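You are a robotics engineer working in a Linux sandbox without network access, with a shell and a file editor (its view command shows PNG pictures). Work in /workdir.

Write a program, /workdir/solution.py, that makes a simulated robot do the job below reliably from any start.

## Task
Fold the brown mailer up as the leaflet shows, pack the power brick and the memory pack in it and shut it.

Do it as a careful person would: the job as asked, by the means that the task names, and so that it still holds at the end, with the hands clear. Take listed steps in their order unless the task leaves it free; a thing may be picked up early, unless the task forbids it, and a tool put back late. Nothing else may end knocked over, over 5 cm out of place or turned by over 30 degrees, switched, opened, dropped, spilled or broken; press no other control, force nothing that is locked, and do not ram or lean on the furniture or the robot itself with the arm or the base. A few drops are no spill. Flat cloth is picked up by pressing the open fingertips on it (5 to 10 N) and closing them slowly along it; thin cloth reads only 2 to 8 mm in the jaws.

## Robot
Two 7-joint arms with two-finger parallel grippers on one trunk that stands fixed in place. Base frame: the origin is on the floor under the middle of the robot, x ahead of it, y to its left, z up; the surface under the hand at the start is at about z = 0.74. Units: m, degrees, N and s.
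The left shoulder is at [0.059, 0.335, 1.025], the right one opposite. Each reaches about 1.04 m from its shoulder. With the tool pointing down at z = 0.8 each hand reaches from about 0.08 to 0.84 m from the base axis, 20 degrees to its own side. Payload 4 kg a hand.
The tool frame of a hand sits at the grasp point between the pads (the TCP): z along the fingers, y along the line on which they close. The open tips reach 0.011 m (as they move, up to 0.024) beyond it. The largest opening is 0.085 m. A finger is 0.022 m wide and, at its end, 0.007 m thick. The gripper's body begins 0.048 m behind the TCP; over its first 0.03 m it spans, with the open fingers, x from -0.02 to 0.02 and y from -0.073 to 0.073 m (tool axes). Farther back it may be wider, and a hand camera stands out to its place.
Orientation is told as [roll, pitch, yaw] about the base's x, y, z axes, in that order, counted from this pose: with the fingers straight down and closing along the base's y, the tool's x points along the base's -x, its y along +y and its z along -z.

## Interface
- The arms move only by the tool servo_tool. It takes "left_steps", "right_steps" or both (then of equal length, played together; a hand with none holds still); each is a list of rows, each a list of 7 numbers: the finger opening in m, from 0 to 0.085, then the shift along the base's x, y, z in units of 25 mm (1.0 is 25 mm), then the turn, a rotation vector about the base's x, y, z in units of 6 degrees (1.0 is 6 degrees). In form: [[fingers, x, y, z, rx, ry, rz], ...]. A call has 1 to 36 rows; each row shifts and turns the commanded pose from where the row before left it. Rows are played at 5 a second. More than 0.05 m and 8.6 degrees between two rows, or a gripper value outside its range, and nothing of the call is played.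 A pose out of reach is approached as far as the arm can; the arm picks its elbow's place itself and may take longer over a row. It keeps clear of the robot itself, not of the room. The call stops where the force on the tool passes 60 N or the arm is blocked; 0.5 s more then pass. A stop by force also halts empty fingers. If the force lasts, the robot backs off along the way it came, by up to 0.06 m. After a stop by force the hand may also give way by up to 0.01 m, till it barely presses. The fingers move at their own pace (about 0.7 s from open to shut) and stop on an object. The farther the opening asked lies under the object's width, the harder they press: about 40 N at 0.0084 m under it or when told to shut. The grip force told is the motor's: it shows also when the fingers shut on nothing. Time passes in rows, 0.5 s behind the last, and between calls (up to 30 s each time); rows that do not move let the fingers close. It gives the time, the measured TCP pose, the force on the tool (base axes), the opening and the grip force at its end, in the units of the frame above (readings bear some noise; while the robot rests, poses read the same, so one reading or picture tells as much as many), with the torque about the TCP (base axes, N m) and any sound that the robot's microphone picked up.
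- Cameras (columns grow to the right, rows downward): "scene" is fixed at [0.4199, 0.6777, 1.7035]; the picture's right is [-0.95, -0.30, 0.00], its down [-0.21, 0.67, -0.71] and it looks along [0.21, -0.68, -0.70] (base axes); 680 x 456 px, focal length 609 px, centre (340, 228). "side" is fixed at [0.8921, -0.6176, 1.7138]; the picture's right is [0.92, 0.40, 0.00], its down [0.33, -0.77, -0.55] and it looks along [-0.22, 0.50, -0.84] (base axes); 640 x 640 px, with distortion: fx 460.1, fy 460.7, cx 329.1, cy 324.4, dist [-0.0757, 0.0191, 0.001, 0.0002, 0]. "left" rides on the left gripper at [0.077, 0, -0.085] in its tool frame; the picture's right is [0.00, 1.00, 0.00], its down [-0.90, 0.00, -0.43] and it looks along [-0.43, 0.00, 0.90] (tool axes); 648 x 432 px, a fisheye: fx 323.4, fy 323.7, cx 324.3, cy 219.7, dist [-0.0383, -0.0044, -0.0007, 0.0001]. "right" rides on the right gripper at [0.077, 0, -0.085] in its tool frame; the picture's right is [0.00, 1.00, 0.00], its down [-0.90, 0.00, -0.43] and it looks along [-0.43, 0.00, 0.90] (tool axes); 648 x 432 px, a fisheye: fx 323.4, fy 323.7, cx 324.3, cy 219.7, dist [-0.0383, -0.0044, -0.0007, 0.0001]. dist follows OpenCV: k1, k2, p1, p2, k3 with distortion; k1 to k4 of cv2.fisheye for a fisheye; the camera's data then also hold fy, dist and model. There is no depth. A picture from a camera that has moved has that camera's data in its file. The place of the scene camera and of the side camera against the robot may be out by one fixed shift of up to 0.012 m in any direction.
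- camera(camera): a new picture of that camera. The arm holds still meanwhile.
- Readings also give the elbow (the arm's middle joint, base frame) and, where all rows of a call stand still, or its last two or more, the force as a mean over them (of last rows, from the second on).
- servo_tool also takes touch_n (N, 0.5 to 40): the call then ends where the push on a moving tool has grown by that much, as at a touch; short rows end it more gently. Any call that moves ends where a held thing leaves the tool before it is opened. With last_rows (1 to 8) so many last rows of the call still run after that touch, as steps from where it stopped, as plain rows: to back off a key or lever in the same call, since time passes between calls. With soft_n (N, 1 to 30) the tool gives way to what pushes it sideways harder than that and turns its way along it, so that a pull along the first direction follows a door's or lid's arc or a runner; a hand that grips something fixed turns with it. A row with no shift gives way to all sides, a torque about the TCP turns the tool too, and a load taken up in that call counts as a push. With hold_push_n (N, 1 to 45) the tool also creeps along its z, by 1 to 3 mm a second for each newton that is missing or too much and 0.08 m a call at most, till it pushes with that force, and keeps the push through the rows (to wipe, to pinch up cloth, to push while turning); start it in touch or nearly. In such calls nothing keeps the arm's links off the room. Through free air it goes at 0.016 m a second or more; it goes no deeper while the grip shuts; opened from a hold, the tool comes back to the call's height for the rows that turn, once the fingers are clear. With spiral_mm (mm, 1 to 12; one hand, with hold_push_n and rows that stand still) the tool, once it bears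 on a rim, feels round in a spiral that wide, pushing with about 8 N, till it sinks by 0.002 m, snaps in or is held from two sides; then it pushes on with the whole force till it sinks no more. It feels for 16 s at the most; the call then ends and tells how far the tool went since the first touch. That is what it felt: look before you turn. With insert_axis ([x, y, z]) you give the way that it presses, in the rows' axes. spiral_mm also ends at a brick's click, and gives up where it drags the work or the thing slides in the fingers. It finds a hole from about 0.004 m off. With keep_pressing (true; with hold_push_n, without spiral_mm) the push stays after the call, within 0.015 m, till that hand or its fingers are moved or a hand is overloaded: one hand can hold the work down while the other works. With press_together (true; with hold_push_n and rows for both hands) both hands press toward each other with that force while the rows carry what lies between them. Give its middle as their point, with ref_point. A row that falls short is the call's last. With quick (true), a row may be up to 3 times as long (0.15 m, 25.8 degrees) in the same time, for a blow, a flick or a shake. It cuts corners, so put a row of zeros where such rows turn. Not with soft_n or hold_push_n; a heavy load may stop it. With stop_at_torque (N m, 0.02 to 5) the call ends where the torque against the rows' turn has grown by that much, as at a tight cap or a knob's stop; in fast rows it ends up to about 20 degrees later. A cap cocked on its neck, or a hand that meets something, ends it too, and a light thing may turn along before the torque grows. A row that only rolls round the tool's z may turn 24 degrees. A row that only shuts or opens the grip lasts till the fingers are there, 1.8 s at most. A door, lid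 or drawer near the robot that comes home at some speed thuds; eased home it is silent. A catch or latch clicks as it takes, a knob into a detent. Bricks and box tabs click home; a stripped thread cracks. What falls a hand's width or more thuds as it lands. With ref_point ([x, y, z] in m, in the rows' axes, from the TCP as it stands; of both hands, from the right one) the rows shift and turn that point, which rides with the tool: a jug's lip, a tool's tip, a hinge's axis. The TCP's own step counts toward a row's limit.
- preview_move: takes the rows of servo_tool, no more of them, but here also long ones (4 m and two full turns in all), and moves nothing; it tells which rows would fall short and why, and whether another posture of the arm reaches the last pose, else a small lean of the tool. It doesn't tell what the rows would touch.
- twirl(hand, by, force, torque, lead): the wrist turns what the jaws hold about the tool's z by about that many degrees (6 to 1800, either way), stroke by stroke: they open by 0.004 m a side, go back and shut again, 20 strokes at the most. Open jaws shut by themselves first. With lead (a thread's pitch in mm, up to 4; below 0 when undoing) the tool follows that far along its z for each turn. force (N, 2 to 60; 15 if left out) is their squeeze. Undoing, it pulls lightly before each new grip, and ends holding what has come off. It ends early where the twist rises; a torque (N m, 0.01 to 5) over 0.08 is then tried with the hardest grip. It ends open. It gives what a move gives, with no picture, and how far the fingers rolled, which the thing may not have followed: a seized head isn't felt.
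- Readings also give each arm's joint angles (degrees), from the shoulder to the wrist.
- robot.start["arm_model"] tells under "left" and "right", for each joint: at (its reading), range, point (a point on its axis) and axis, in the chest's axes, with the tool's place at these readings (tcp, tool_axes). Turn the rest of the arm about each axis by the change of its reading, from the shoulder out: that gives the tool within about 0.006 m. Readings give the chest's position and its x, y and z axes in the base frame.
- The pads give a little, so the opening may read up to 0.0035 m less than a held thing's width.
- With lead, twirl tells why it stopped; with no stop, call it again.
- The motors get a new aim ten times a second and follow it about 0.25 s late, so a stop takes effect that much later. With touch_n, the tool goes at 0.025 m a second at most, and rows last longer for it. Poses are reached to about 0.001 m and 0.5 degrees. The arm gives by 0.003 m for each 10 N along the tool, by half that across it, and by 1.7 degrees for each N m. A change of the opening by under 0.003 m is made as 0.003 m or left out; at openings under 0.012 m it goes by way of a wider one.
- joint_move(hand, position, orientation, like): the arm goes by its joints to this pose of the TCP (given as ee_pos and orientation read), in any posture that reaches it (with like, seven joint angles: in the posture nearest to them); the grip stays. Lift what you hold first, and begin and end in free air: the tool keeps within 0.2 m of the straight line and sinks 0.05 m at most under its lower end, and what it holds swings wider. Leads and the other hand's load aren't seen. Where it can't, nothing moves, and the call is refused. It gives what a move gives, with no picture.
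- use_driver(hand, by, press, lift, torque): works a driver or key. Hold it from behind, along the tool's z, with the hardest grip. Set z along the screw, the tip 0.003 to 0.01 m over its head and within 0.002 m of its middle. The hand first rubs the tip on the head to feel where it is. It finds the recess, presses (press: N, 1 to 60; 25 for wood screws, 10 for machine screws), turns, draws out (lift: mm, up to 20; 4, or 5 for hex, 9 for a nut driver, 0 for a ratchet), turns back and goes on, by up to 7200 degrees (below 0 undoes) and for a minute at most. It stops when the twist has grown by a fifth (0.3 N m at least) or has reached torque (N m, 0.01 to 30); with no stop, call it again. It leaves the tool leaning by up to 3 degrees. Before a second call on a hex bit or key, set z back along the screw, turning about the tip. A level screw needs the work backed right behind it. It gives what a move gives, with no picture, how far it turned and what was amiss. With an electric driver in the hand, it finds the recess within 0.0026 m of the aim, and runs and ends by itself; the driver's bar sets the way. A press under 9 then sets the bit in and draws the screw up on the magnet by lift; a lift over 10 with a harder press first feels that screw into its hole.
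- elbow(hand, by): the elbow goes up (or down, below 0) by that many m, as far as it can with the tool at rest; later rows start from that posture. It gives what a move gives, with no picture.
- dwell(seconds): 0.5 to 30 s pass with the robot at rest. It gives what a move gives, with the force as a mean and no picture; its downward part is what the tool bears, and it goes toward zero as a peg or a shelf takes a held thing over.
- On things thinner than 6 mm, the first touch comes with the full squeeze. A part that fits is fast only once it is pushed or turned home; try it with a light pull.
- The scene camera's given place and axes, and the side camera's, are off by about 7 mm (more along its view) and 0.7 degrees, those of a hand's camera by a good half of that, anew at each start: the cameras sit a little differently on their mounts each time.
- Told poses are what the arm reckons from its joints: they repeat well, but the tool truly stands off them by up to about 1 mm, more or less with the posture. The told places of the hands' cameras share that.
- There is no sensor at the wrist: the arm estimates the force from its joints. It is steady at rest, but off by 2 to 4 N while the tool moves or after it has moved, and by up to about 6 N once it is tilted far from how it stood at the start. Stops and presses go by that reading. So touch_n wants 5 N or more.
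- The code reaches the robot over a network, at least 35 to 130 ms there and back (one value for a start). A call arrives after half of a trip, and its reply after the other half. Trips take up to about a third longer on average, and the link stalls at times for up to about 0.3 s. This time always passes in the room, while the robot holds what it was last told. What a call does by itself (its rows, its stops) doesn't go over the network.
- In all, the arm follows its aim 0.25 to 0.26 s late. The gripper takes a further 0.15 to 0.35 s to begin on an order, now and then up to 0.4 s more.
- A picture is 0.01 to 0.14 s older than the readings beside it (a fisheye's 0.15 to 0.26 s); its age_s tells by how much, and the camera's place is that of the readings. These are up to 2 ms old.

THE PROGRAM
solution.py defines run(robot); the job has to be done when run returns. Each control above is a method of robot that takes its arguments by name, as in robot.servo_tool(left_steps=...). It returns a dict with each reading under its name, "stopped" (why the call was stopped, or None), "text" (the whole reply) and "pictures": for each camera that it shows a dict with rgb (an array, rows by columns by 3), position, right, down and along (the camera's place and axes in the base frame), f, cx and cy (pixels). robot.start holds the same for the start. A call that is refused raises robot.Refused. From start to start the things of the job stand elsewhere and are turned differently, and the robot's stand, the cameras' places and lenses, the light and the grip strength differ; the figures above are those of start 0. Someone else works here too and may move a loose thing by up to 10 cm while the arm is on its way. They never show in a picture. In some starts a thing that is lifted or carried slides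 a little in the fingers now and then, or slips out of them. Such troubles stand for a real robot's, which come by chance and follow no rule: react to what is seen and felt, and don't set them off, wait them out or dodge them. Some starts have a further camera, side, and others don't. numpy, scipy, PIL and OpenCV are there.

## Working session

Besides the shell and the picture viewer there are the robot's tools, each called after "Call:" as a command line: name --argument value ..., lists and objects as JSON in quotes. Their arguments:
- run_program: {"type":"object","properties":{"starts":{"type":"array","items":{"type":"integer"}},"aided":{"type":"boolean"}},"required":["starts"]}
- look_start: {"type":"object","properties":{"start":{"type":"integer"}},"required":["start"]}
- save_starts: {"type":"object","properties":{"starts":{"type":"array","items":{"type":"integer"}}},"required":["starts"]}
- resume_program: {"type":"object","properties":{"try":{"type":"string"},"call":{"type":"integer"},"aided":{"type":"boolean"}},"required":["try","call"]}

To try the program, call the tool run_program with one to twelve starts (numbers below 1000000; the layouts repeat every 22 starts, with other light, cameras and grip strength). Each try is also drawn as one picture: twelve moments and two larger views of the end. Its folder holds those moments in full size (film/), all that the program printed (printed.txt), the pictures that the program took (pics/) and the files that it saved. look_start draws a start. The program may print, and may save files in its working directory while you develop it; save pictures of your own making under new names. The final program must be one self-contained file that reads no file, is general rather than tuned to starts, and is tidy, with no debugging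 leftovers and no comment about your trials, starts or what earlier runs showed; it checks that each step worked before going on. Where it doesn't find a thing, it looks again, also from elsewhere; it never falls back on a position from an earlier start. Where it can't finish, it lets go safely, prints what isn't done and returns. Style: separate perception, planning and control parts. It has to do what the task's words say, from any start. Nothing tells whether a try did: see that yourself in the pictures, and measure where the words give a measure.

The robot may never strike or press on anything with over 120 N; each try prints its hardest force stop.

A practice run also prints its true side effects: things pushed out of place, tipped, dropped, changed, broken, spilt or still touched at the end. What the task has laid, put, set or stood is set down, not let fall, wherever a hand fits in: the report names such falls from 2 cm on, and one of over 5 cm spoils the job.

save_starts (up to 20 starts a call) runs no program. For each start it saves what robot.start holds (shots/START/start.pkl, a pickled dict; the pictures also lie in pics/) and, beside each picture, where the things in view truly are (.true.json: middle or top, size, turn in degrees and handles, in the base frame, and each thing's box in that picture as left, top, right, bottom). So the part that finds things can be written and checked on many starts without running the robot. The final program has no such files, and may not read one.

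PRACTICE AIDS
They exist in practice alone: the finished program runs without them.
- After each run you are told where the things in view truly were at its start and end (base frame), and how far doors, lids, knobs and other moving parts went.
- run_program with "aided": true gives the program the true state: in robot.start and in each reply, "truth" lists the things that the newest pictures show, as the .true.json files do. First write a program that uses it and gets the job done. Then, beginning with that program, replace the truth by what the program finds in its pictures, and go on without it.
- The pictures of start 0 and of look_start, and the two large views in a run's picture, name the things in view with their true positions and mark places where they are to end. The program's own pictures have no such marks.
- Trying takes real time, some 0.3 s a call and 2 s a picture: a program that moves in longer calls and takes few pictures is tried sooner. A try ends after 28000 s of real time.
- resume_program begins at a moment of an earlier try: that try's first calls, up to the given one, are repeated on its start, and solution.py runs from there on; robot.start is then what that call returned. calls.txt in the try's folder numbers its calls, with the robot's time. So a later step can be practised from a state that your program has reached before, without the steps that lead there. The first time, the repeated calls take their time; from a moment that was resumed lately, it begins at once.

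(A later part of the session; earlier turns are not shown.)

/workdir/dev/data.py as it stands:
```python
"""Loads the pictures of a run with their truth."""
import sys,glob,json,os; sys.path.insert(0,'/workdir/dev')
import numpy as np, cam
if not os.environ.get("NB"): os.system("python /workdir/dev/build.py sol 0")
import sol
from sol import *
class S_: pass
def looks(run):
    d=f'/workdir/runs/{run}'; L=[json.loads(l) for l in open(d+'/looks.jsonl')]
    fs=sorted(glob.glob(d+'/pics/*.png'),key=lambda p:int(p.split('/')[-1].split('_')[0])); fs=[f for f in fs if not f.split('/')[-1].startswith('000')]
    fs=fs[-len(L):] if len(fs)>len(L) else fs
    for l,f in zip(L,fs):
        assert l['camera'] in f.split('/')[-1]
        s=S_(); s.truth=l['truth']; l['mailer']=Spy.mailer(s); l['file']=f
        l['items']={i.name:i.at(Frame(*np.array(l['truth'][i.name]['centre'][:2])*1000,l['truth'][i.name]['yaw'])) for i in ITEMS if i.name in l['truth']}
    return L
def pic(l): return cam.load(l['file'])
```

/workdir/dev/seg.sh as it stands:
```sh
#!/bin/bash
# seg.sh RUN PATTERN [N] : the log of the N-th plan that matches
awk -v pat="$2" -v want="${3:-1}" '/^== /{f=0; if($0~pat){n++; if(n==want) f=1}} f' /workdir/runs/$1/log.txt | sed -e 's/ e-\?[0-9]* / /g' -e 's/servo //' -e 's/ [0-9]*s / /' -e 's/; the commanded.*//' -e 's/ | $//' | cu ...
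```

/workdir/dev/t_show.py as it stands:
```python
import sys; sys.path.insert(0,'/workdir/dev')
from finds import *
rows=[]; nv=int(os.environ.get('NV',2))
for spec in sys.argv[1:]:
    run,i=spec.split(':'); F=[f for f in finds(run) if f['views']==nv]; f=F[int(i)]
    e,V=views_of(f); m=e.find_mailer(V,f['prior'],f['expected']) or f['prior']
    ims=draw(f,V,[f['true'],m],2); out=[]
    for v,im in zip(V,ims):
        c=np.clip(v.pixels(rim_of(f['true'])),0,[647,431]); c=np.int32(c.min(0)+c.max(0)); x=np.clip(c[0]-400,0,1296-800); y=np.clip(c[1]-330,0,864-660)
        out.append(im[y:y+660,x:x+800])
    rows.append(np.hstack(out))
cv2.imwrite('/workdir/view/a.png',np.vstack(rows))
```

Call:
run_program --starts '[11,12,13,14]' --aided true

```text
start 11: the program ran to its end; ended at 808 s after 319 calls; force stops 0; side effects: none; picture: runs/055_start11/film.png
truly, at the start (base frame, m): brown mailer middle [0.599, 0.021, 0.741], turned -81.0 degrees; power brick middle [0.644, 0.355, 0.752], turned -165.0 degrees; brown mailer inside top [0.603, 0.022, 0.743], turned -81.0 degrees; memory pack middle [0.923, -0.275, 0.749], turned -131.0 degrees; brown mailer left inner wall middle [0.564, 0.23, 0.741], turned to 0.0 degrees (shut 90.0, open 0.0); brown mailer left wall top middle [0.57, 0.193, 0.741], turned to 0.0 degrees (shut 90.0, open 0.0); brown mailer left front ear middle [0.485, 0.131, 0.741], turned to -0.0 degrees (shut 90.0, open 0.0); brown mailer left outer wall middle [0.576, 0.157, 0.741], turned to 0.0 degrees (shut 90.0, open 0.0); brown mailer right front ear middle [0.526, -0.12, 0.741], turned to -0.0 degrees (shut 90.0, open 0.0); brown mailer left back ear middle [0.671, 0.162, 0.741], turned to 0.0 degrees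 (shut 90.0, open 0.0); brown mailer right inner wall middle [0.633, -0.188, 0.741], turned to 0.0 degrees (shut 90.0, open 0.0); brown mailer right wall top middle [0.627, -0.152, 0.741], turned to 0.0 degrees (shut 90.0, open 0.0); brown mailer right outer wall middle [0.621, -0.115, 0.741], turned to 0.0 degrees (shut 90.0, open 0.0); brown mailer front wall middle [0.505, 0.005, 0.741], turned to 0.0 degrees (shut 90.0, open 0.0); brown mailer right back ear middle [0.712, -0.09, 0.741], turned to 0.0 degrees (shut 90.0, open 0.0); brown mailer left lid wing middle [0.767, 0.168, 0.741], turned to 0.0 degrees (shut 90.0, open 0.0)
truly, at the end (base frame, m): brown mailer middle [0.565, 0.035, 0.741], turned -88.0 degrees; power brick middle [0.824, 0.362, 0.752], turned -132.0 degrees; brown mailer inside top [0.569, 0.036, 0.743], turned -88.0 degrees; memory pack middle [0.923, -0.275, 0.749], turned -131.0 degrees; brown mailer left lid wing middle [0.627, 0.155, 0.87], turned to -1.2 degrees (shut 90.0, open 0.0); brown mailer left wall top middle [0.561, 0.136, 0.809], turned to 93.0 degrees (shut 90.0, open 0.0); brown mailer tuck flap middle [0.633, 0.038, 0.96], turned to 1.1 degrees (shut 90.0, open 0.0); brown mailer left front ear middle [0.527, 0.134, 0.775], turned to 89.5 degrees (shut 90.0, open 0.0); brown mailer left outer wall middle [0.561, 0.139, 0.776], turned to 89.6 degrees (shut 90.0, open 0.0); brown mailer left inner wall middle [0.562, 0.132, 0.776], turned to 86.4 degrees (shut 90.0, open 0.0); brown mailer left back ear middle [0.596, 0.137, 0.775], turned to 89.5 degrees (shut 90.0, open 0.0); brown mailer lid middle [0.63, 0.038, 0.869], turned to -1.4 degrees (shut 90.0, open 0.0); brown mailer front wall middle [0.503, 0.033, 0.775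], turned to 89.2 degrees (shut 90.0, open 0.0); brown mailer right lid wing middle [0.634, -0.08, 0.87], turned to 0.1 degrees (shut 90.0, open 0.0); leaflet middle [1.076, 0.048, 0.873], turned -88.0 degrees; brown mailer back wall middle [0.627, 0.037, 0.776], turned to 89.0 degrees (shut 90.0, open 0.0)
truly, parts that move: brown mailer left inner wall turns from 90 (shut) to 0 (open) degrees: 0 at the start, 0 to 109.1 on the way, 86.4 at the end; brown mailer left wall top turns from 90 (shut) to 0 (open) degrees: 0 at the start, 0 to 99.1 on the way, 93 at the end; brown mailer left front ear turns from 90 (shut) to 0 (open) degrees: -0 at the start, -2.3 to 144.1 on the way, 89.5 at the end; brown mailer left outer wall turns from 90 (shut) to 0 (open) degrees: 0 at the start, -0.1 to 90.4 on the way, 89.6 at the end; brown mailer right front ear turns from 90 (shut) to 0 (open) degrees: -0 at the start, -2.3 to 147.2 on the way, 89.5 at the end; brown mailer left back ear turns from 90 (shut) to 0 (open) degrees: 0 at the start, -3.6 to 154.5 on the way, 89.5 at the end; brown mailer right inner wall turns from 90 (shut) to 0 (open) degrees: 0 at the start, 0 to 109.5 on the way, 86.2 at the end; brown mailer right wall top turns from 90 (shut) to 0 (open) degrees: 0 at the start, 0 to 99.5 on the way, 93.2 at the end
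Trying again: the left hand does not hold what it should
  return _nanquantile_unchecked(

start 12: the program ran to its end; ended at 314 s after 153 calls; force stops 0; side effects: none; picture: runs/055_start12/film.png
truly, at the start (base frame, m): brown mailer middle [0.523, 0.04, 0.741], turned -88.0 degrees; power brick middle [0.686, 0.352, 0.752], turned -131.0 degrees; brown mailer inside top [0.527, 0.04, 0.743], turned -88.0 degrees; memory pack middle [0.709, -0.197, 0.749], turned -4.0 degrees; brown mailer right front ear middle [0.433, -0.091, 0.741], turned to -0.0 degrees (shut 90.0, open 0.0); brown mailer right wall top middle [0.529, -0.135, 0.741], turned to 0.0 degrees (shut 90.0, open 0.0); brown mailer right outer wall middle [0.528, -0.098, 0.741], turned to 0.0 degrees (shut 90.0, open 0.0); brown mailer right inner wall middle [0.53, -0.172, 0.741], turned to 0.0 degrees (shut 90.0, open 0.0); brown mailer front wall middle [0.428, 0.037, 0.741], turned to 0.0 degrees (shut 90.0, open 0.0); brown mailer right back ear middle [0.621, -0.085, 0.741], turned to 0.0 degrees (shut 90.0, open 0.0); brown mailer back wall middle [0.619, 0.043, 0.741], turned to -0.0 degrees (shut 90.0, open 0.0); brown mailer right lid wing middle [0.717, -0.072, 0.741], turned to 0.0 degrees (shut 90.0, open 0.0); brown mailer left front ear middle [0.425, 0.164, 0.741], turned to -0.0 degrees (shut 90.0, open 0.0); brown mailer left outer wall middle [0.519, 0.177, 0.741], turned to 0.0 degrees (shut 90.0, open 0.0); brown mailer lid middle [0.713, 0.046, 0.741], turned to -0.0 degrees (shut 90.0, open 0.0)
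truly, at the end (base frame, m): brown mailer middle [0.465, 0.039, 0.742], turned -92.0 degrees; power brick middle [0.727, 0.425, 0.752], turned 53.0 degrees; brown mailer inside top [0.469, 0.039, 0.743], turned -92.0 degrees; memory pack middle [0.727, -0.296, 0.749], turned 138.0 degrees; brown mailer left inner wall middle [0.471, 0.251, 0.742], turned to -0.0 degrees (shut 90.0, open 0.0); brown mailer right inner wall middle [0.458, -0.172, 0.742], turned to 0.0 degrees (shut 90.0, open 0.0); brown mailer left wall top middle [0.47, 0.214, 0.742], turned to 0.0 degrees (shut 90.0, open 0.0); brown mailer right wall top middle [0.459, -0.135, 0.742], turned to 0.0 degrees (shut 90.0, open 0.0); brown mailer left outer wall middle [0.469, 0.177, 0.742], turned to 0.0 degrees (shut 90.0, open 0.0); brown mailer right outer wall middle [0.46, -0.098, 0.742], turned to -0.0 degrees (shut 90.0, open 0.0); brown mailer right back ear middle [0.555, -0.091, 0.742], turned to -0.0 degrees (shut 90.0, open 0.0); brown mailer left back ear middle [0.563, 0.164, 0.742], turned to 0.0 degrees (shut 90.0, open 0.0); brown mailer left front ear middle [0.375, 0.17, 0.742], turned to 0.0 degrees (shut 90.0, open 0.0); brown mailer right front ear middle [0.367, -0.085, 0.742], turned to 0.0 degrees (shut 90.0, open 0.0); brown mailer right lid wing middle [0.651, -0.084, 0.742], turned to 0.0 degrees (shut 90.0, open 0.0); brown mailer left lid wing middle [0.658, 0.151, 0.742], turned to 0.0 degrees (shut 90.0, open 0.0)
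truly, parts that move: brown mailer right front ear turns from 90 (shut) to 0 (open) degrees: -0 at the start, -0 to -0 on the way, 0 at the end; brown mailer right wall top turns from 90 (shut) to 0 (open) degrees: 0 at the start, 0 to 0 on the way, 0 at the end; brown mailer right outer wall turns from 90 (shut) to 0 (open) degrees: 0 at the start, 0 to 0 on the way, -0 at the end; brown mailer right inner wall turns from 90 (shut) to 0 (open) degrees: 0 at the start, 0 to 0 on the way, 0 at the end; brown mailer front wall turns from 90 (shut) to 0 (open) degrees: 0 at the start, 0 to 0 on the way, -0 at the end; brown mailer right back ear turns from 90 (shut) to 0 (open) degrees: 0 at the start, 0 to 0.1 on the way, -0 at the end; brown mailer back wall turns from 90 (shut) to 0 (open) degrees: -0 at the start, -0 to -0 on the way, -0 at the end; brown mailer right lid wing turns from 90 (shut) to 0 (open) degrees: 0 at the start, 0 to 0 on the way, 0 at the end

start 13: the program ran to its end; ended at 371 s after 155 calls; force stops 0; side effects: none; picture: runs/055_start13/film.png
truly, at the start (base frame, m): brown mailer middle [0.566, 0.066, 0.741], turned -131.0 degrees; power brick middle [0.646, 0.382, 0.752], turned -108.0 degrees; brown mailer inside top [0.569, 0.064, 0.743], turned -131.0 degrees; memory pack middle [0.813, -0.275, 0.749], turned -63.0 degrees; brown mailer left front ear middle [0.579, 0.224, 0.741], turned to -0.0 degrees (shut 90.0, open 0.0); brown mailer front wall middle [0.494, 0.129, 0.741], turned to 0.0 degrees (shut 90.0, open 0.0); brown mailer left outer wall middle [0.657, 0.17, 0.741], turned to 0.0 degrees (shut 90.0, open 0.0); brown mailer left wall top middle [0.681, 0.198, 0.741], turned to 0.0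 degrees (shut 90.0, open 0.0); brown mailer left inner wall middle [0.705, 0.226, 0.741], turned to 0.0 degrees (shut 90.0, open 0.0); brown mailer right front ear middle [0.411, 0.032, 0.741], turned to -0.0 degrees (shut 90.0, open 0.0); brown mailer left back ear middle [0.721, 0.1, 0.741], turned to 0.0 degrees (shut 90.0, open 0.0); brown mailer right outer wall middle [0.476, -0.037, 0.741], turned to 0.0 degrees (shut 90.0, open 0.0); brown mailer back wall middle [0.638, 0.003, 0.741], turned to -0.0 degrees (shut 90.0, open 0.0)
truly, at the end (base frame, m): brown mailer middle [0.595, -0.002, 0.742], turned 0.0 degrees; power brick middle [0.775, 0.362, 0.752], turned 47.0 degrees; brown mailer inside top [0.595, 0.002, 0.743], turned 0.0 degrees; memory pack middle [0.813, -0.275, 0.749], turned -63.0 degrees; brown mailer tuck flap middle [0.595, 0.109, 0.954], turned to 1.5 degrees (shut 90.0, open 0.0); brown mailer front wall middle [0.595, -0.071, 0.775], turned to 78.3 degrees (shut 90.0, open 0.0); brown mailer left front ear middle [0.467, -0.071, 0.773], turned to -1.2 degrees (shut 90.0, open 0.0); brown mailer left lid wing middle [0.478, 0.09, 0.866], turned to 1.1 degrees (shut 90.0, open 0.0); brown mailer lid middle [0.595, 0.09, 0.866], turned to 1.2 degrees (shut 90.0, open 0.0); brown mailer right lid wing middle [0.712, 0.089, 0.866], turned to 0.3 degrees (shut 90.0, open 0.0); brown mailer right front ear middle [0.722, -0.071, 0.773], turned to -1.2 degrees (shut 90.0, open 0.0); brown mailer left outer wall middle [0.457, -0.002, 0.741], turned to -0.0 degrees (shut 90.0, open 0.0); brown mailer back wall middle [0.595, 0.068, 0.775], turned to 75.7 degrees (shut 90.0, open 0.0); brown mailer left wall top middle [0.42, -0.002, 0.742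], turned to 1.0 degrees (shut 90.0, open 0.0); brown mailer left back ear middle [0.467, 0.068, 0.773], turned to -1.1 degrees (shut 90.0, open 0.0); brown mailer left inner wall middle [0.383, -0.002, 0.742], turned to -0.0 degrees (shut 90.0, open 0.0)
truly, parts that move: brown mailer left front ear turns from 90 (shut) to 0 (open) degrees: -0 at the start, -2.1 to 0.1 on the way, -1.2 at the end; brown mailer front wall turns from 90 (shut) to 0 (open) degrees: 0 at the start, 0 to 135.4 on the way, 78.3 at the end; brown mailer left outer wall turns from 90 (shut) to 0 (open) degrees: 0 at the start, -0.1 to 0.2 on the way, -0 at the end; brown mailer left wall top turns from 90 (shut) to 0 (open) degrees: 0 at the start, 0 to 1 on the way, 1 at the end; brown mailer left inner wall turns from 90 (shut) to 0 (open) degrees: 0 at the start, 0 to 0 on the way, -0 at the end; brown mailer right front ear turns from 90 (shut) to 0 (open) degrees: -0 at the start, -2.1 to -0 on the way, -1.2 at the end; brown mailer left back ear turns from 90 (shut) to 0 (open) degrees: 0 at the start, -3.6 to 0.2 on the way, -1.1 at the end; brown mailer right outer wall turns from 90 (shut) to 0 (open) degrees: 0 at the start, 0 to 0.3 on the way, 0 at the end

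start 14: the program ran to its end; ended at 723 s after 283 calls; force stops 0; side effects: none; picture: runs/055_start14/film.png
truly, at the start (base frame, m): brown mailer middle [0.557, 0.087, 0.741], turned -69.0 degrees; power brick middle [0.634, 0.39, 0.752], turned -59.0 degrees; brown mailer inside top [0.561, 0.088, 0.743], turned -69.0 degrees; memory pack middle [0.699, -0.349, 0.749], turned 80.0 degrees; brown mailer left wall top middle [0.493, 0.249, 0.741], turned to 0.0 degrees (shut 90.0, open 0.0); brown mailer left outer wall middle [0.507, 0.215, 0.741], turned to 0.0 degrees (shut 90.0, open 0.0); brown mailer left inner wall middle [0.48, 0.284, 0.741], turned to 0.0 degrees (shut 90.0, open 0.0); brown mailer left back ear middle [0.598, 0.24, 0.741], turned to 0.0 degrees (shut 90.0, open 0.0); brown mailer right front ear middle [0.516, -0.067, 0.741], turned to -0.0 degrees (shut 90.0, open 0.0); brown mailer right inner wall middle [0.634, -0.11, 0.741], turned to 0.0 degrees (shut 90.0, open 0.0); brown mailer left front ear middle [0.423, 0.171, 0.741], turned to -0.0 degrees (shut 90.0, open 0.0); brown mailer right wall top middle [0.621, -0.076, 0.741], turned to 0.0 degrees (shut 90.0, open 0.0); brown mailer right outer wall middle [0.607, -0.041, 0.741], turned to 0.0 degrees (shut 90.0, open 0.0); brown mailer left lid wing middle [0.691, 0.265, 0.741], turned to 0.0 degrees (shut 90.0, open 0.0); brown mailer back wall middle [0.646, 0.121, 0.741], turned to -0.0 degrees (shut 90.0, open 0.0); brown mailer front wall middle [0.468, 0.052, 0.741], turned to 0.0 degrees (shut 90.0, open 0.0)
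truly, at the end (base frame, m): brown mailer middle [0.551, 0.059, 0.741], turned -89.0 degrees; power brick middle [0.723, 0.421, 0.752], turned 53.0 degrees; brown mailer inside top [0.555, 0.06, 0.743], turned -89.0 degrees; memory pack middle [0.699, -0.349, 0.749], turned 80.0 degrees; brown mailer right inner wall middle [0.555, -0.066, 0.816], turned to 61.8 degrees (shut 90.0, open 0.0); brown mailer right lid wing middle [0.649, -0.056, 0.866], turned to -1.3 degrees (shut 90.0, open 0.0); brown mailer right wall top middle [0.555, -0.093, 0.793], turned to 37.8 degrees (shut 90.0, open 0.0); brown mailer right front ear middle [0.513, -0.043, 0.779], turned to 86.0 degrees (shut 90.0, open 0.0); brown mailer right outer wall middle [0.555, -0.068, 0.765], turned to 44.5 degrees (shut 90.0, open 0.0); brown mailer right back ear middle [0.597, -0.042, 0.78], turned to 85.4 degrees (shut 90.0, open 0.0); brown mailer lid middle [0.646, 0.062, 0.865], turned to -1.0 degrees (shut 90.0, open 0.0); brown mailer tuck flap middle [0.669, 0.063, 0.952], turned to 1.0 degrees (shut 90.0, open 0.0); brown mailer left inner wall middle [0.547, 0.237, 0.82], turned to 1.2 degrees (shut 90.0, open 0.0); brown mailer front wall middle [0.483, 0.058, 0.775], turned to 78.9 degrees (shut 90.0, open 0.0); brown mailer back wall middle [0.621, 0.061, 0.775], turned to 75.6 degrees (shut 90.0, open 0.0); brown mailer left lid wing middle [0.643, 0.179, 0.866], turned to -1.2 degrees (shut 90.0, open 0.0)
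truly, parts that move: brown mailer left wall top turns from 90 (shut) to 0 (open) degrees: 0 at the start, 0 to 6 on the way, 1.2 at the end; brown mailer left outer wall turns from 90 (shut) to 0 (open) degrees: 0 at the start, -0.1 to 86.9 on the way, 45.5 at the end; brown mailer left inner wall turns from 90 (shut) to 0 (open) degrees: 0 at the start, 0 to 5.4 on the way, 1.2 at the end; brown mailer left back ear turns from 90 (shut) to 0 (open) degrees: 0 at the start, -3.5 to 152.3 on the way, 88.7 at the end; brown mailer right front ear turns from 90 (shut) to 0 (open) degrees: -0 at the start, -2 to 148.4 on the way, 86 at the end; brown mailer right inner wall turns from 90 (shut) to 0 (open) degrees: 0 at the start, 0 to 113.2 on the way, 61.8 at the end; brown mailer left front ear turns from 90 (shut) to 0 (open) degrees: -0 at the start, -2 to 153.4 on the way, 88 at the end; brown mailer right wall top turns from 90 (shut) to 0 (open) degrees: 0 at the start, 0 to 67.1 on the way, 37.8 at the end
Trying again: the right arm has no room beside the wall
```

```bash
cd /workdir; python dev/summary.py 055; for k in 11 12 13 14; do echo "--- $k"; grep -v '^\[' runs/055_start$k/log.txt | grep -v "^    \|^  File" | tail -9 | cut -c1-260; done
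```

```text
055_start11 FAILED real 893s {'parking': 2, 'stroke': 4, 'carry': 2, 'drawing_near': 1} clicks 4 ['  table [464.1, 981.0, -648.7, 630.1]']
     parking: >>> Trying again: the left hand does not hold what it should 
     drawing_near: IndexError: index -1 is out of bounds for axis 0 with size 0 
055_start12 FAILED real 356s {'parking': 2, 'stroke': 12} clicks 0 ['  table [366.4, 882.0, -596.7, 680.0]']
     stroke: <run_path>.Trouble: the blank did not get to the table's edge 
055_start13 FAILED real 433s {'stroke': 6} clicks 0 ['  table [414.4, 912.0, -648.0, 629.9]']
     back_wall:   look (594.8,-2.3,-0.1) front=78 back=76 NONE (6, np.float64(0.6583333333333333), 44342) 
     back_wall:   look (594.8,-2.3,-0.1) front=78 back=76 NONE (6, np.float64(0.6282660332541568), 72908) 
     back_wall: <run_path>.Trouble: the mailer is not to be seen 
055_start14 FAILED real 858s {'carry': 2, 'inner_wallR': 2} clicks 0 ['  table [363.5, 876.0, -598.2, 681.7]']
     back_wall:   look (541.3,-3.2,0.1) front=78 back=76 NONE (6, np.float64(0.6453744493392071), 48138) 
     back_wall: elbow 
     inner_wallR: elbow x5
     inner_wallR: ! right hand out of reach, approached as far as the arm can: row 1 x4
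     inner_wallR: >>> Trying again: the right arm has no room beside the wall 
     inner_wallR: <run_path>.Trouble: the right arm has no room beside the wall 
--- 11
  item memory pack [0.923, -0.275, 0.749] -131.0  ERR None [0.22 0.3 ] 
  item memory pack [0.923, -0.275, 0.749] -131.0  ERR [-1.0 +0.5 +9.0] [0.68 0.64] 
  item memory pack [0.923, -0.275, 0.749] -131.0  ERR None [0.22 0.3 ] 
  item memory pack [0.923, -0.275, 0.749] -131.0  ERR [+1.0 +2.0 +0.0] [0.82 0.42] 
== plan_drawing_near {'lean': 42} {'left': (None, 100), 'right': (None, 45)}
Traceback (most recent call last):
IndexError: index -1 is out of bounds for axis 0 with size 0

##### FAILED real 893s
--- 12
  item power brick [0.727, 0.425, 0.752] 53.0  ERR [+2.0 -4.5 +1.0] [0.79 0.5 ] 
== plan_stroke {} {'left': (None, 73), 'right': (None, 79)}
  look (465.0,39.3,-92.0)  q0.93 ERR [+0.7 +0.1 +0.1] front+4
  item memory pack [0.727, -0.296, 0.749] 138.0  ERR [-1.5 +1.5 +1.0] [0.82 0.42] 
  item power brick [0.727, 0.425, 0.752] 53.0  ERR [+2.0 -4.5 +1.0] [0.79 0.5 ] 
Traceback (most recent call last):
<run_path>.Trouble: the blank did not get to the table's edge

##### FAILED real 356s
--- 13
== plan_carry {'goal': (594, 0, 0)} {'left': (None, 95), 'right': ([0, 14, -26, 99, 20, 50, -35], 46)}
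  look (594.8,0.7,-0.1) front=78 q0.95 ERR [-0.6 +0.3 -0.1] 
== plan_back_wall {} {'left': (None, 93), 'right': (None, 42)}
  look (594.8,-2.3,-0.1) front=78 back=76 NONE (6, np.float64(0.6583333333333333), 44342)
  look (594.8,-2.3,-0.1) front=78 back=76 NONE (6, np.float64(0.6282660332541568), 72908)
Traceback (most recent call last):
<run_path>.Trouble: the mailer is not to be seen

##### FAILED real 433s
--- 14
   ! right hand out of reach, approached as far as the arm can: row 1
>>> Trying again: the right arm has no room beside the wall
   ! right hand out of reach, approached as far as the arm can: row 1
   ! right hand out of reach, approached as far as the arm can: row 1
   ! right hand out of reach, approached as far as the arm can: row 1
Traceback (most recent call last):
<run_path>.Trouble: the right arm has no room beside the wall

##### FAILED real 858s
```

```bash
cd /workdir && python dev/finds.py 055_start13 && python dev/t_show.py 055_start13:-1 055_start14:3; bash dev/seg.sh 055_start14 inner_wall 1 | cut -c1-180; grep "^== plan_inner" -A40 runs/055_start14/log.txt | grep -o " e-[0-9]*" | tr -d '\n'
```

```text
== plan_inner_wall {'hand': 'right'} {'left': (None, 65), 'right': ([27, 14, 0, 97, 13, 50, -34], 49)}
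[228] joint R0(208,-15,271) f[1,-2,-2] g0
[229] L22(-56,-9,16) f[0,-1,0] g0 | (549.4,60.0,-89.1)
[230] L6(-55,-9,4) f[0,-4,14] g0 | (549.6,60.0,-89.1)
[231] L4(-55,-9,4) f[-2,-7,26] g0
[232] L3(-55,-9,4) f[-1,-1,22] g0
  unmoved True 0.85 [-0.9 -2.2 +0.4]
[234] R36(254,-8,66) f[0,-2,-2] g56
[235] R2(254,-8,67) f[0,-2,0] g56
[236] R24(92,-7,82) f[1,-3,4] g56 | front=78 LBE=88 RFE=105 RBE=105 RO=93 RT=52 RI=18
[237] L4(-54,-10,24) f[0,0,-2] g0 | RI=19
[238] L3(-55,-9,105) f[0,-1,-1] g0 | (549.6,60.0,-89.2)
[239] L6(-99,5,122) f[1,-1,0] g85 | (549.7,60.0,-89.0) RFE=104 RI=20
[240] L3(-100,4,77) f[0,-2,1] g85 | RBE=104
[241] L5(-99,9,69) f[0,0,11] g87 | LFE=91 LBE=90 RFE=106 RBE=102 RO=92 RI=21
[242] L2(-99,10,69) f[1,1,10] g84 | LBE=91
[243] L2(-99,5,65) f[1,-1,3] g75 | LFE=90 LBE=90 RFE=94 RBE=91 RO=90 RT=55 RI=20
   ! stopped in row 2 (left hand): the held thing left the tool
[244] L2(-99,5,66) f[1,-1,10] g79 | LBE=89 RFE=92 RI=19
[245] L2(-99,4,64) f[1,0,11] g70 | RFE=90 RBE=90 RT=56
[246] L2(-99,4,65) f[0,-1,3] g60 | LFE=89 RI=18
   ! stopped in row 2 (left hand): the held thing left the tool
[247] L2(-99,3,64) f[0,-1,13] g64 | (549.0,60.3,-89.0)
[248] L2(-98,4,63) f[-1,0,14] g56 | LFE=90 RW=-2
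[249] L2(-98,6,65) f[0,-2,2] g48 | LFE=89
   ! stopped in row 2 (left hand): the held thing left the tool
[250] L2(-98,4,63) f[0,2,16] g49 | RI=17
[251] R15(90,-8,20) f[0,-2,1] g36 | (549.1,60.3,-88.9) front=83 RT=67 RI=87
[252] R3(91,-8,15) f[-1,-2,1] g33 | RI=92
[253] R13(101,-8,13) f[-4,-2,0] g9 | (549.1,60.0,-88.9) RI=113
[254] R5(101,-8,14) f[-3,-4,-1] g30 | (549.3,60.1,-88.7) RT=63 RI=107
[255] R3(100,-10,98) f[0,-2,-3] g30 | (550.0,58.3,-88.0) LFE=88 LBE=88 RFE=86 RBE=89 RO=53 RT=38 RI=62 tilt1
[256] R4(100,-10,92) f[3,-2,2] g9 | RO=49 RI=57
[257] R2(99,-10,76) f[6,-2,7] g10 | RO=41 RT=56 RI=58
[258] R8(93,-9,73) f[1,-3,3] g0 | (550.0,59.3,-88.0) LBE=89 RFE=99 RBE=87 RO=44 RT=43 RI=79
   ! stopped in row 5 (right hand): the held thing left the tool
[259] R7(93,-9,72) f[-3,-5,25] g0 | (551.0,59.7,-88.0) RBE=89 RT=42 RI=80
[260] R2(99,-12,128) f[0,-1,-1] g0 | (551.1,59.5,-88.0) back=89 lid=-4 RFE=86 RT=38 RI=62
[261] L3(-99,4,83) f[0,-1,-1] g50 | (551.0,59.7,-88.0) RBE=85
[262] L4(-99,4,192) f[1,0,1] g50 | (550.6,59.8,-88.0) front=79
[263] L23(-227,-9,267) f[1,-2,0] g0 | (550.8,59.6,-88.4) back=76
[264] R36(232,-21,261) f[1,-2,-1] g0 | (551.0,59.7,-88.0)
[265] R4(232,-22,268) f[1,-1,0] g0
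  look (551.0,59.7,-88.0) front=79 back=76 LFE=88 LBE=89 LO=46 RFE=86 RBE=85 RO=44 RT=38 RI=62 q0.96 ERR [-1.7 -2.1 -0.3] RT+17 RI-18
 e-288 e-484 e-484 e-288 e-245 e-245 e-251 e-251 e-266 e-261 e-257 e-265 e-262 e-268 e-509 e-465 e-511 e-511 e-510 e-507 e-507 e-507Traceback (most recent call last):
  File "/workdir/dev/finds.py", line 22, in <module>
    F=[f for f in finds(sys.argv[1]) if f['views']==2]; idx=list(map(int,sys.argv[2:]))
                  ~~~~~^^^^^^^^^^^^^
  File "/workdir/dev/finds.py", line 7, in finds
    f=json.loads(line); f['looks']=[L[n] for n in range(f['n']-f['views']+1,f['n']+1)]; f['true']=f['looks'][-1]['mailer']; f['prior']=Mailer(Frame(*f['frame']),f['angles']); f['run']=run; out.append(f)
                                    ~^^^
KeyError: 152
```

View /workdir/view/a.png

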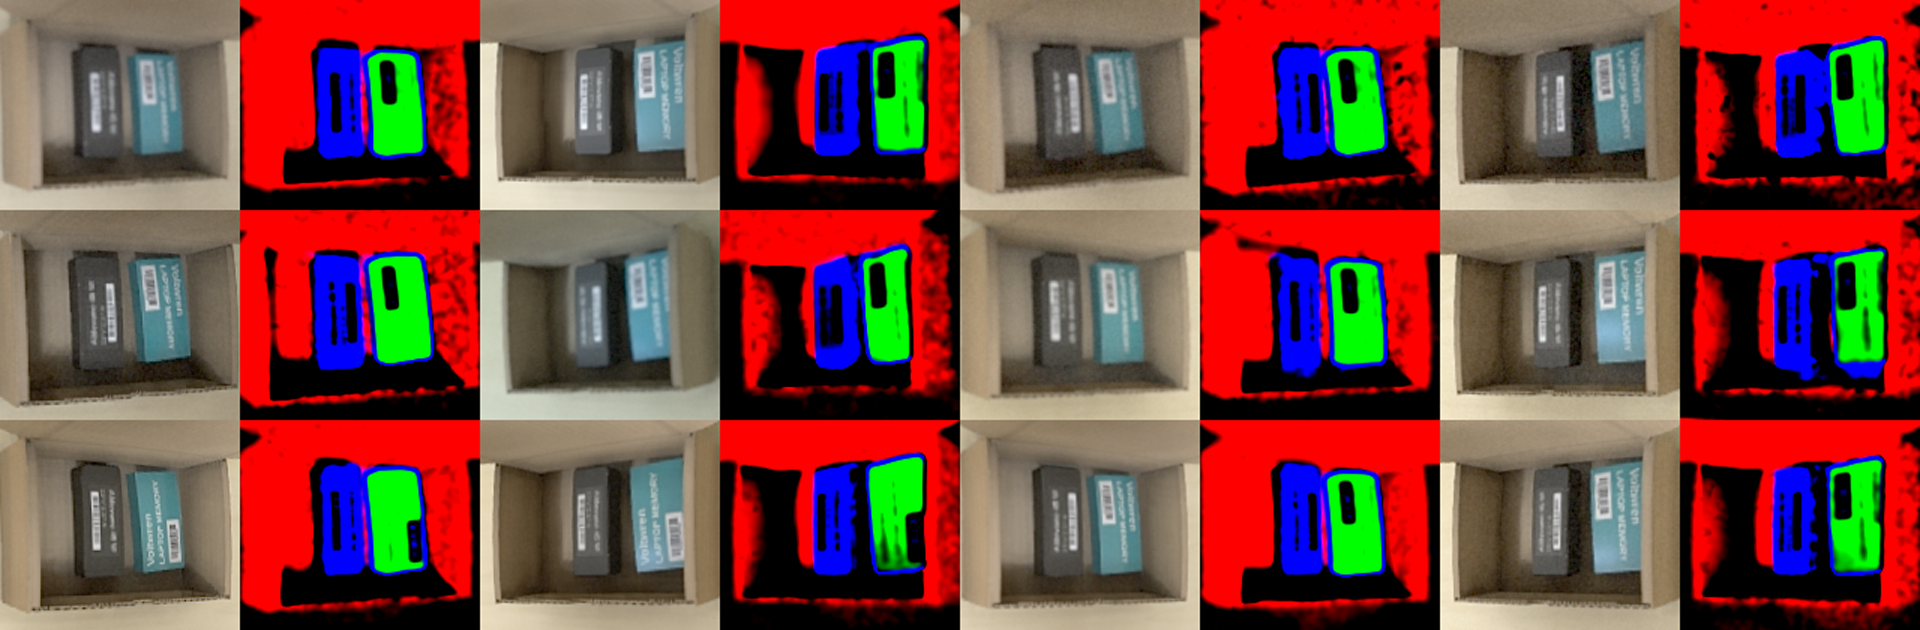

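```bash
cd /workdir && for r in 055_start11 054_start6 054_start0; do echo $r; bash dev/seg.sh $r inner_wall 1 | grep " R[0-9]\|heard\|unmoved" | cut -c1-150 | head -14; done; grep "^== plan_inner" -B3 runs/055_start14/log.txt | cut -c1-200 | head -4;  bash dev/seg.sh 055_start14 inner_wall 2 | cut -c1-180
```

```text
055_start11
[249] joint R0(205,-31,270) f[1,-1,-2] g0
  unmoved True 0.86 [+0.7 -0.2 -0.1]
[255] R36(250,-8,66) f[0,-1,1] g56
[256] R2(251,-8,66) f[1,0,0] g56
[257] R24(90,-7,81) f[0,0,4] g57 | RFE=105 RBE=105 RO=93 RT=51 RI=21
[269] R15(88,-7,20) f[-2,-1,3] g36 | (563.3,35.5,-88.0) front=89 RT=100 RI=51
[270] R3(90,-7,14) f[-2,0,1] g33 | (563.3,35.3,-88.0) RT=99 RI=58
[271] R13(101,-7,15) f[-2,-2,3] g9 | (563.6,35.0,-88.1) LBE=87 LO=36 RT=71 RI=110
[272] R5(100,-8,14) f[-2,-3,1] g30 | RT=78 RI=101
[273] R3(100,-7,99) f[0,-2,-1] g30 | (563.7,35.0,-88.0)
[274] R4(97,-7,90) f[0,0,0] g0
[275] R2(97,-8,75) f[0,0,1] g0 | RT=79
[276] R8(96,-8,70) f[3,-9,24] g0 | RT=94 RI=86
   ! heard: click, click
054_start6
[312] joint R0(216,-20,270) f[-1,-1,2] g0
[318] R28(254,-8,65) f[0,0,0] g56 | LFE=85
[319] R25(90,-7,81) f[0,0,6] g56 | (552.2,67.0,-87.9) front=78 RFE=105 RBE=105 RO=93 RT=52 RI=18
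[332] R15(87,-8,21) f[-1,0,3] g37 | (552.1,67.1,-87.8) front=91 RO=89 RT=98 RI=51
[333] R3(89,-8,16) f[-1,1,2] g32 | RO=90 RI=57
[334] R2(89,-7,15) f[-2,0,4] g32 | front=90 RI=58
[335] R13(100,-7,15) f[-5,0,4] g9 | (552.3,68.0,-88.1) front=91 LBE=89 LO=42 RT=70 RI=110
[336] R5(100,-7,16) f[-1,0,2] g30 | RT=78 RI=101
[337] R3(101,-7,99) f[-1,0,2] g30 | (552.3,68.0,-88.0) RT=79
[338] R4(98,-7,90) f[1,-2,3] g0 | RI=100
[339] R2(98,-8,76) f[0,0,2] g0
[340] R8(97,-8,69) f[3,-5,23] g0 | RT=91 RI=89
   ! heard: click, click
[341] R2(98,-8,131) f[-1,0,1] g0 | (552.3,68.0,-88.1) RT=90
054_start0
[212] R28(255,-7,65) f[0,-1,1] g56
[213] R25(89,-9,82) f[0,1,6] g56 | front=78 RFE=106 RBE=105 RO=93 RT=51 RI=20
[226] R15(87,-8,20) f[-2,1,3] g36 | (565.6,41.0,-89.2) front=89 RT=99 RI=52
[227] R3(89,-7,15) f[0,-1,3] g32 | RI=58
[228] R13(101,-9,15) f[-2,-2,5] g9 | (566.1,43.0,-88.9) front=90 LBE=86 LO=43 RT=70 RI=110
[229] R5(101,-8,16) f[-1,-1,1] g30 | (565.8,43.0,-89.2) RT=78 RI=102
[230] R3(101,-9,98) f[-1,0,0] g30 | (565.7,43.0,-89.0) RI=101
[231] R4(98,-9,89) f[-1,0,2] g0 | (566.0,43.0,-89.0)
[232] R2(99,-9,76) f[0,0,0] g0
[233] R8(98,-9,70) f[4,-5,26] g0 | (566.3,43.0,-89.0) RT=92 RI=89
   ! heard: click, click
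[234] R2(98,-9,130) f[-1,0,0] g0 | (566.3,43.0,-89.2) RT=91
[238] R31(231,-30,270) f[-1,-1,0] g0 | (566.3,43.0,-89.0)
[224] 592s servo L25(-251,-8,268) f[2,-1,0] g0 e333 | 
[225] 598s servo R25(209,-15,270) f[1,-1,-1] g0 e-365 | (549.3,60.0,-89.0)
  look (549.3,60.0,-89.0) front=79 back=68 LFE=89 LBE=89 LO=46 RFE=86 RBE=85 RO=44 q0.97 ERR [-0.6 -2.2 +0.2] LFE-4
== plan_inner_wall {'hand': 'right'} {'left': (None, 65), 'right': ([27, 14, 0, 97, 13, 50, -34], 49)}
== plan_inner_wall {'hand': 'right'} {'left': (None, 64), 'right': (None, 5)}
[268] L22(-56,-10,17) f[0,-1,0] g0 | (550.8,59.6,-88.4)
[269] L6(-57,-9,4) f[-1,-5,17] g0
[270] L4(-56,-9,4) f[-1,-5,23] g0
[271] L3(-56,-9,4) f[0,-3,25] g0
  unmoved True 0.81 [-1.5 -2.0 +0.1]
[273] R33(162,-10,180) f[1,-2,1] g85 | (550.7,59.4,-88.5)
[274] elbow R0(162,-10,180) f[-2,-1,0] g85
[275] R2(157,-9,174) f[1,-3,-2] g85
[276] elbow R0(157,-9,174) f[1,-3,-1] g85
   ! right hand out of reach, approached as far as the arm can: row 1
>>> Trying again: the right arm has no room beside the wall
[277] R4(156,-9,174) f[1,0,0] g85
[278] elbow R0(156,-9,174) f[0,0,0] g85
   ! right hand out of reach, approached as far as the arm can: row 1
[279] elbow R0(156,-9,174) f[0,0,0] g85
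   ! right hand out of reach, approached as far as the arm can: row 1
[280] L4(-56,-9,4) f[1,-2,3] g0 | (551.4,59.4,-88.7)
[281] L5(-68,-10,93) f[1,-1,0] g0
[282] L25(-252,-21,270) f[1,-2,1] g0 | (551.4,59.3,-88.6)
[283] elbow R0(156,-9,175) f[0,0,-1] g85
   ! right hand out of reach, approached as far as the arm can: row 1
Traceback (most recent call last):
  File "solution.py", line 2248, in run
    log('#####', name, f'real {time.time() - t0:.0f}s'); stage()
                                                         ~~~~~^^
  File "solution.py", line 2062, in roll_side_walls
    self.roll_side_wall(hand)
    ~~~~~~~~~~~~~~~~~~~^^^^^^
  File "solution.py", line 2069, in roll_side_wall
    self.fold(plan, self.bring_to_work, expected, least)
    ~~~~~~~~~^^^^^^^^^^^^^^^^^^^^^^^^^^^^^^^^^^^^^^^^^^^
  File "solution.py", line 1999, in fold
    self.work_on_mailer(plan, expected)
    ~~~~~~~~~~~~~~~~~~~^^^^^^^^^^^^^^^^
  File "solution.py", line 1973, in work_on_mailer
    self.look(expected)
    ~~~~~~~~~^^^^^^^^^^
  File "solution.py", line 1894, in look
    self.rest()
    ~~~~~~~~~^^
  File "solution.py", line 1853, in rest
    self.arms.play(travel(hand, *way_out(hand, self.arms.aims[hand], self.mailer), pose,
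    ~~~~~~~~~~~~~~^^^^^^^^^^^^^^^^^^^^^^^^^^^^^^^^^^^^^^^^^^^^^^^^^^^^^^^^^^^^^^^^^^^^^^
  File "solution.py", line 1692, in play
    self.move(step)
    ~~~~~~~~~^^^^^^
  File "solution.py", line 1709, in move
    done = self.servo_clear_of_wall({hand: (poses + poses[-1:] * step.settle)[:MOST_ROWS]
  File "solution.py", line 1730, in servo_clear_of_wall
    raise Trouble("the right arm has no room beside the wall")
<run_path>.Trouble: the right arm has no room beside the wall

##### FAILED real 858s
```

```bash
cd /workdir && for r in 055_start11 054_start6 054_start0 054_start10; do echo $r; bash dev/seg.sh $r inner_wall 1 | awk '/g8[5-7]/&&!d{f=1} f{print} /R1[45]\(/{if(f){f=0;d=1}}' | cut -c1-120 | sed 's/ *! stopped.*/   !/' ; done
```

```text
055_start11
[260] L6(-101,7,122) f[1,0,-2] g85 | RBE=104
[261] L3(-102,7,78) f[0,-1,0] g85 | RFE=103 RI=23
[262] L5(-101,11,70) f[0,1,11] g87 | LFE=84 RFE=106
[263] L2(-101,11,70) f[0,2,10] g87
[264] L2(-101,6,65) f[1,-3,7] g81 | RFE=93 RBE=93 RO=91 RT=54 RI=22
[265] L2(-101,6,64) f[1,-1,6] g73 | RFE=92 RBE=91 RO=90 RT=55 RI=21
[266] L2(-101,4,62) f[1,-1,6] g65 | LO=45 RFE=90 RBE=90
[267] L2(-101,3,61) f[1,-1,6] g59 | LO=42 RT=56 RI=20
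[268] L2(-101,1,59) f[1,-1,7] g52 | (563.3,35.7,-88.0) LO=39
[269] R15(88,-7,20) f[-2,-1,3] g36 | (563.3,35.5,-88.0) front=89 RT=100 RI=51
054_start6
[322] L6(-101,7,122) f[0,1,-2] g85 | (552.0,67.0,-88.0)
[323] L3(-102,6,78) f[0,0,-2] g85 | RFE=104
[324] L5(-101,10,69) f[-2,0,10] g87 | LFE=87 RFE=106 RBE=102 RO=92 RT=52 RI=19
[325] L2(-101,10,69) f[-1,1,10] g87
[326] L2(-101,5,65) f[-2,0,1] g79 | LBE=91 LO=45 RFE=90 RBE=91 RO=90 RT=56 RI=17
   !
[327] L2(-101,5,64) f[-1,0,7] g80 | LFE=86 LBE=90 RBE=90
[328] L2(-101,5,63) f[-2,2,6] g73
[329] L2(-101,3,61) f[-1,1,6] g66
[330] L2(-102,2,60) f[-1,1,5] g58 | RT=57 RI=16
[331] L2(-101,1,58) f[-1,1,5] g52 | LFE=87 LO=43
[332] R15(87,-8,21) f[-1,0,3] g37 | (552.1,67.1,-87.8) front=91 RO=89 RT=98 RI=51
054_start0
[216] L6(-102,6,121) f[1,-1,0] g85 | (565.3,41.3,-89.0) RFE=105
[217] L3(-101,6,78) f[1,-1,0] g85
[218] L5(-101,11,69) f[0,-1,12] g87 | LBE=88 RFE=106 RBE=104 RO=92 RI=22
[219] L2(-101,11,69) f[0,1,12] g84 | LFE=88 RFE=107 RBE=103
[220] L2(-101,7,67) f[1,0,3] g77 | RFE=100 RBE=96 RO=91 RT=54 RI=21
   !
[221] L2(-101,6,64) f[1,-1,8] g80 | LBE=89 RFE=95 RBE=92 RT=55 RI=20
[222] L2(-101,6,62) f[0,0,8] g72 | LBE=88 RFE=92 RBE=91 RO=90 RT=56
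[223] L2(-101,4,61) f[1,-1,7] g66 | LFE=87 RFE=90 RBE=90
[224] L2(-101,2,60) f[1,0,6] g59
[225] L2(-101,2,58) f[1,0,6] g52 | RT=57 RI=19
[226] R15(87,-8,20) f[-2,1,3] g36 | (565.6,41.0,-89.2) front=89 RT=99 RI=52
054_start10
[283] L6(-102,6,122) f[-1,1,0] g85 | (553.0,61.0,-89.0) RFE=104
[284] L3(-102,5,77) f[1,0,1] g85 | RBE=104 RI=22
[285] L5(-102,10,69) f[0,2,11] g87 | RFE=106 RBE=103 RO=92
[286] L2(-101,7,67) f[0,0,2] g83 | LFE=88 RFE=103 RBE=99 RT=53 RI=21
   !
[287] L2(-101,6,65) f[0,0,10] g85 | RFE=96 RBE=94 RO=91 RT=55 RI=20
[288] L2(-101,5,64) f[0,0,4] g76 | RFE=93 RBE=91 RO=90
   !
[289] L2(-101,6,64) f[0,0,10] g77 | LBE=89 RFE=90 RBE=90 RI=19
[290] L2(-101,4,62) f[0,2,7] g72 | RT=56
[291] L2(-101,3,60) f[1,2,7] g64 | LFE=87 LBE=88
[292] L2(-101,2,60) f[-1,2,5] g55 | LO=45 RI=18
   !
[293] L2(-102,1,59) f[-1,2,8] g58
[294] L2(-101,0,57) f[0,2,7] g50 | LO=44
[295] R15(88,-7,22) f[1,1,6] g36 | (552.8,61.0,-88.9) front=91 LBE=87 RT=98 RI=52
```

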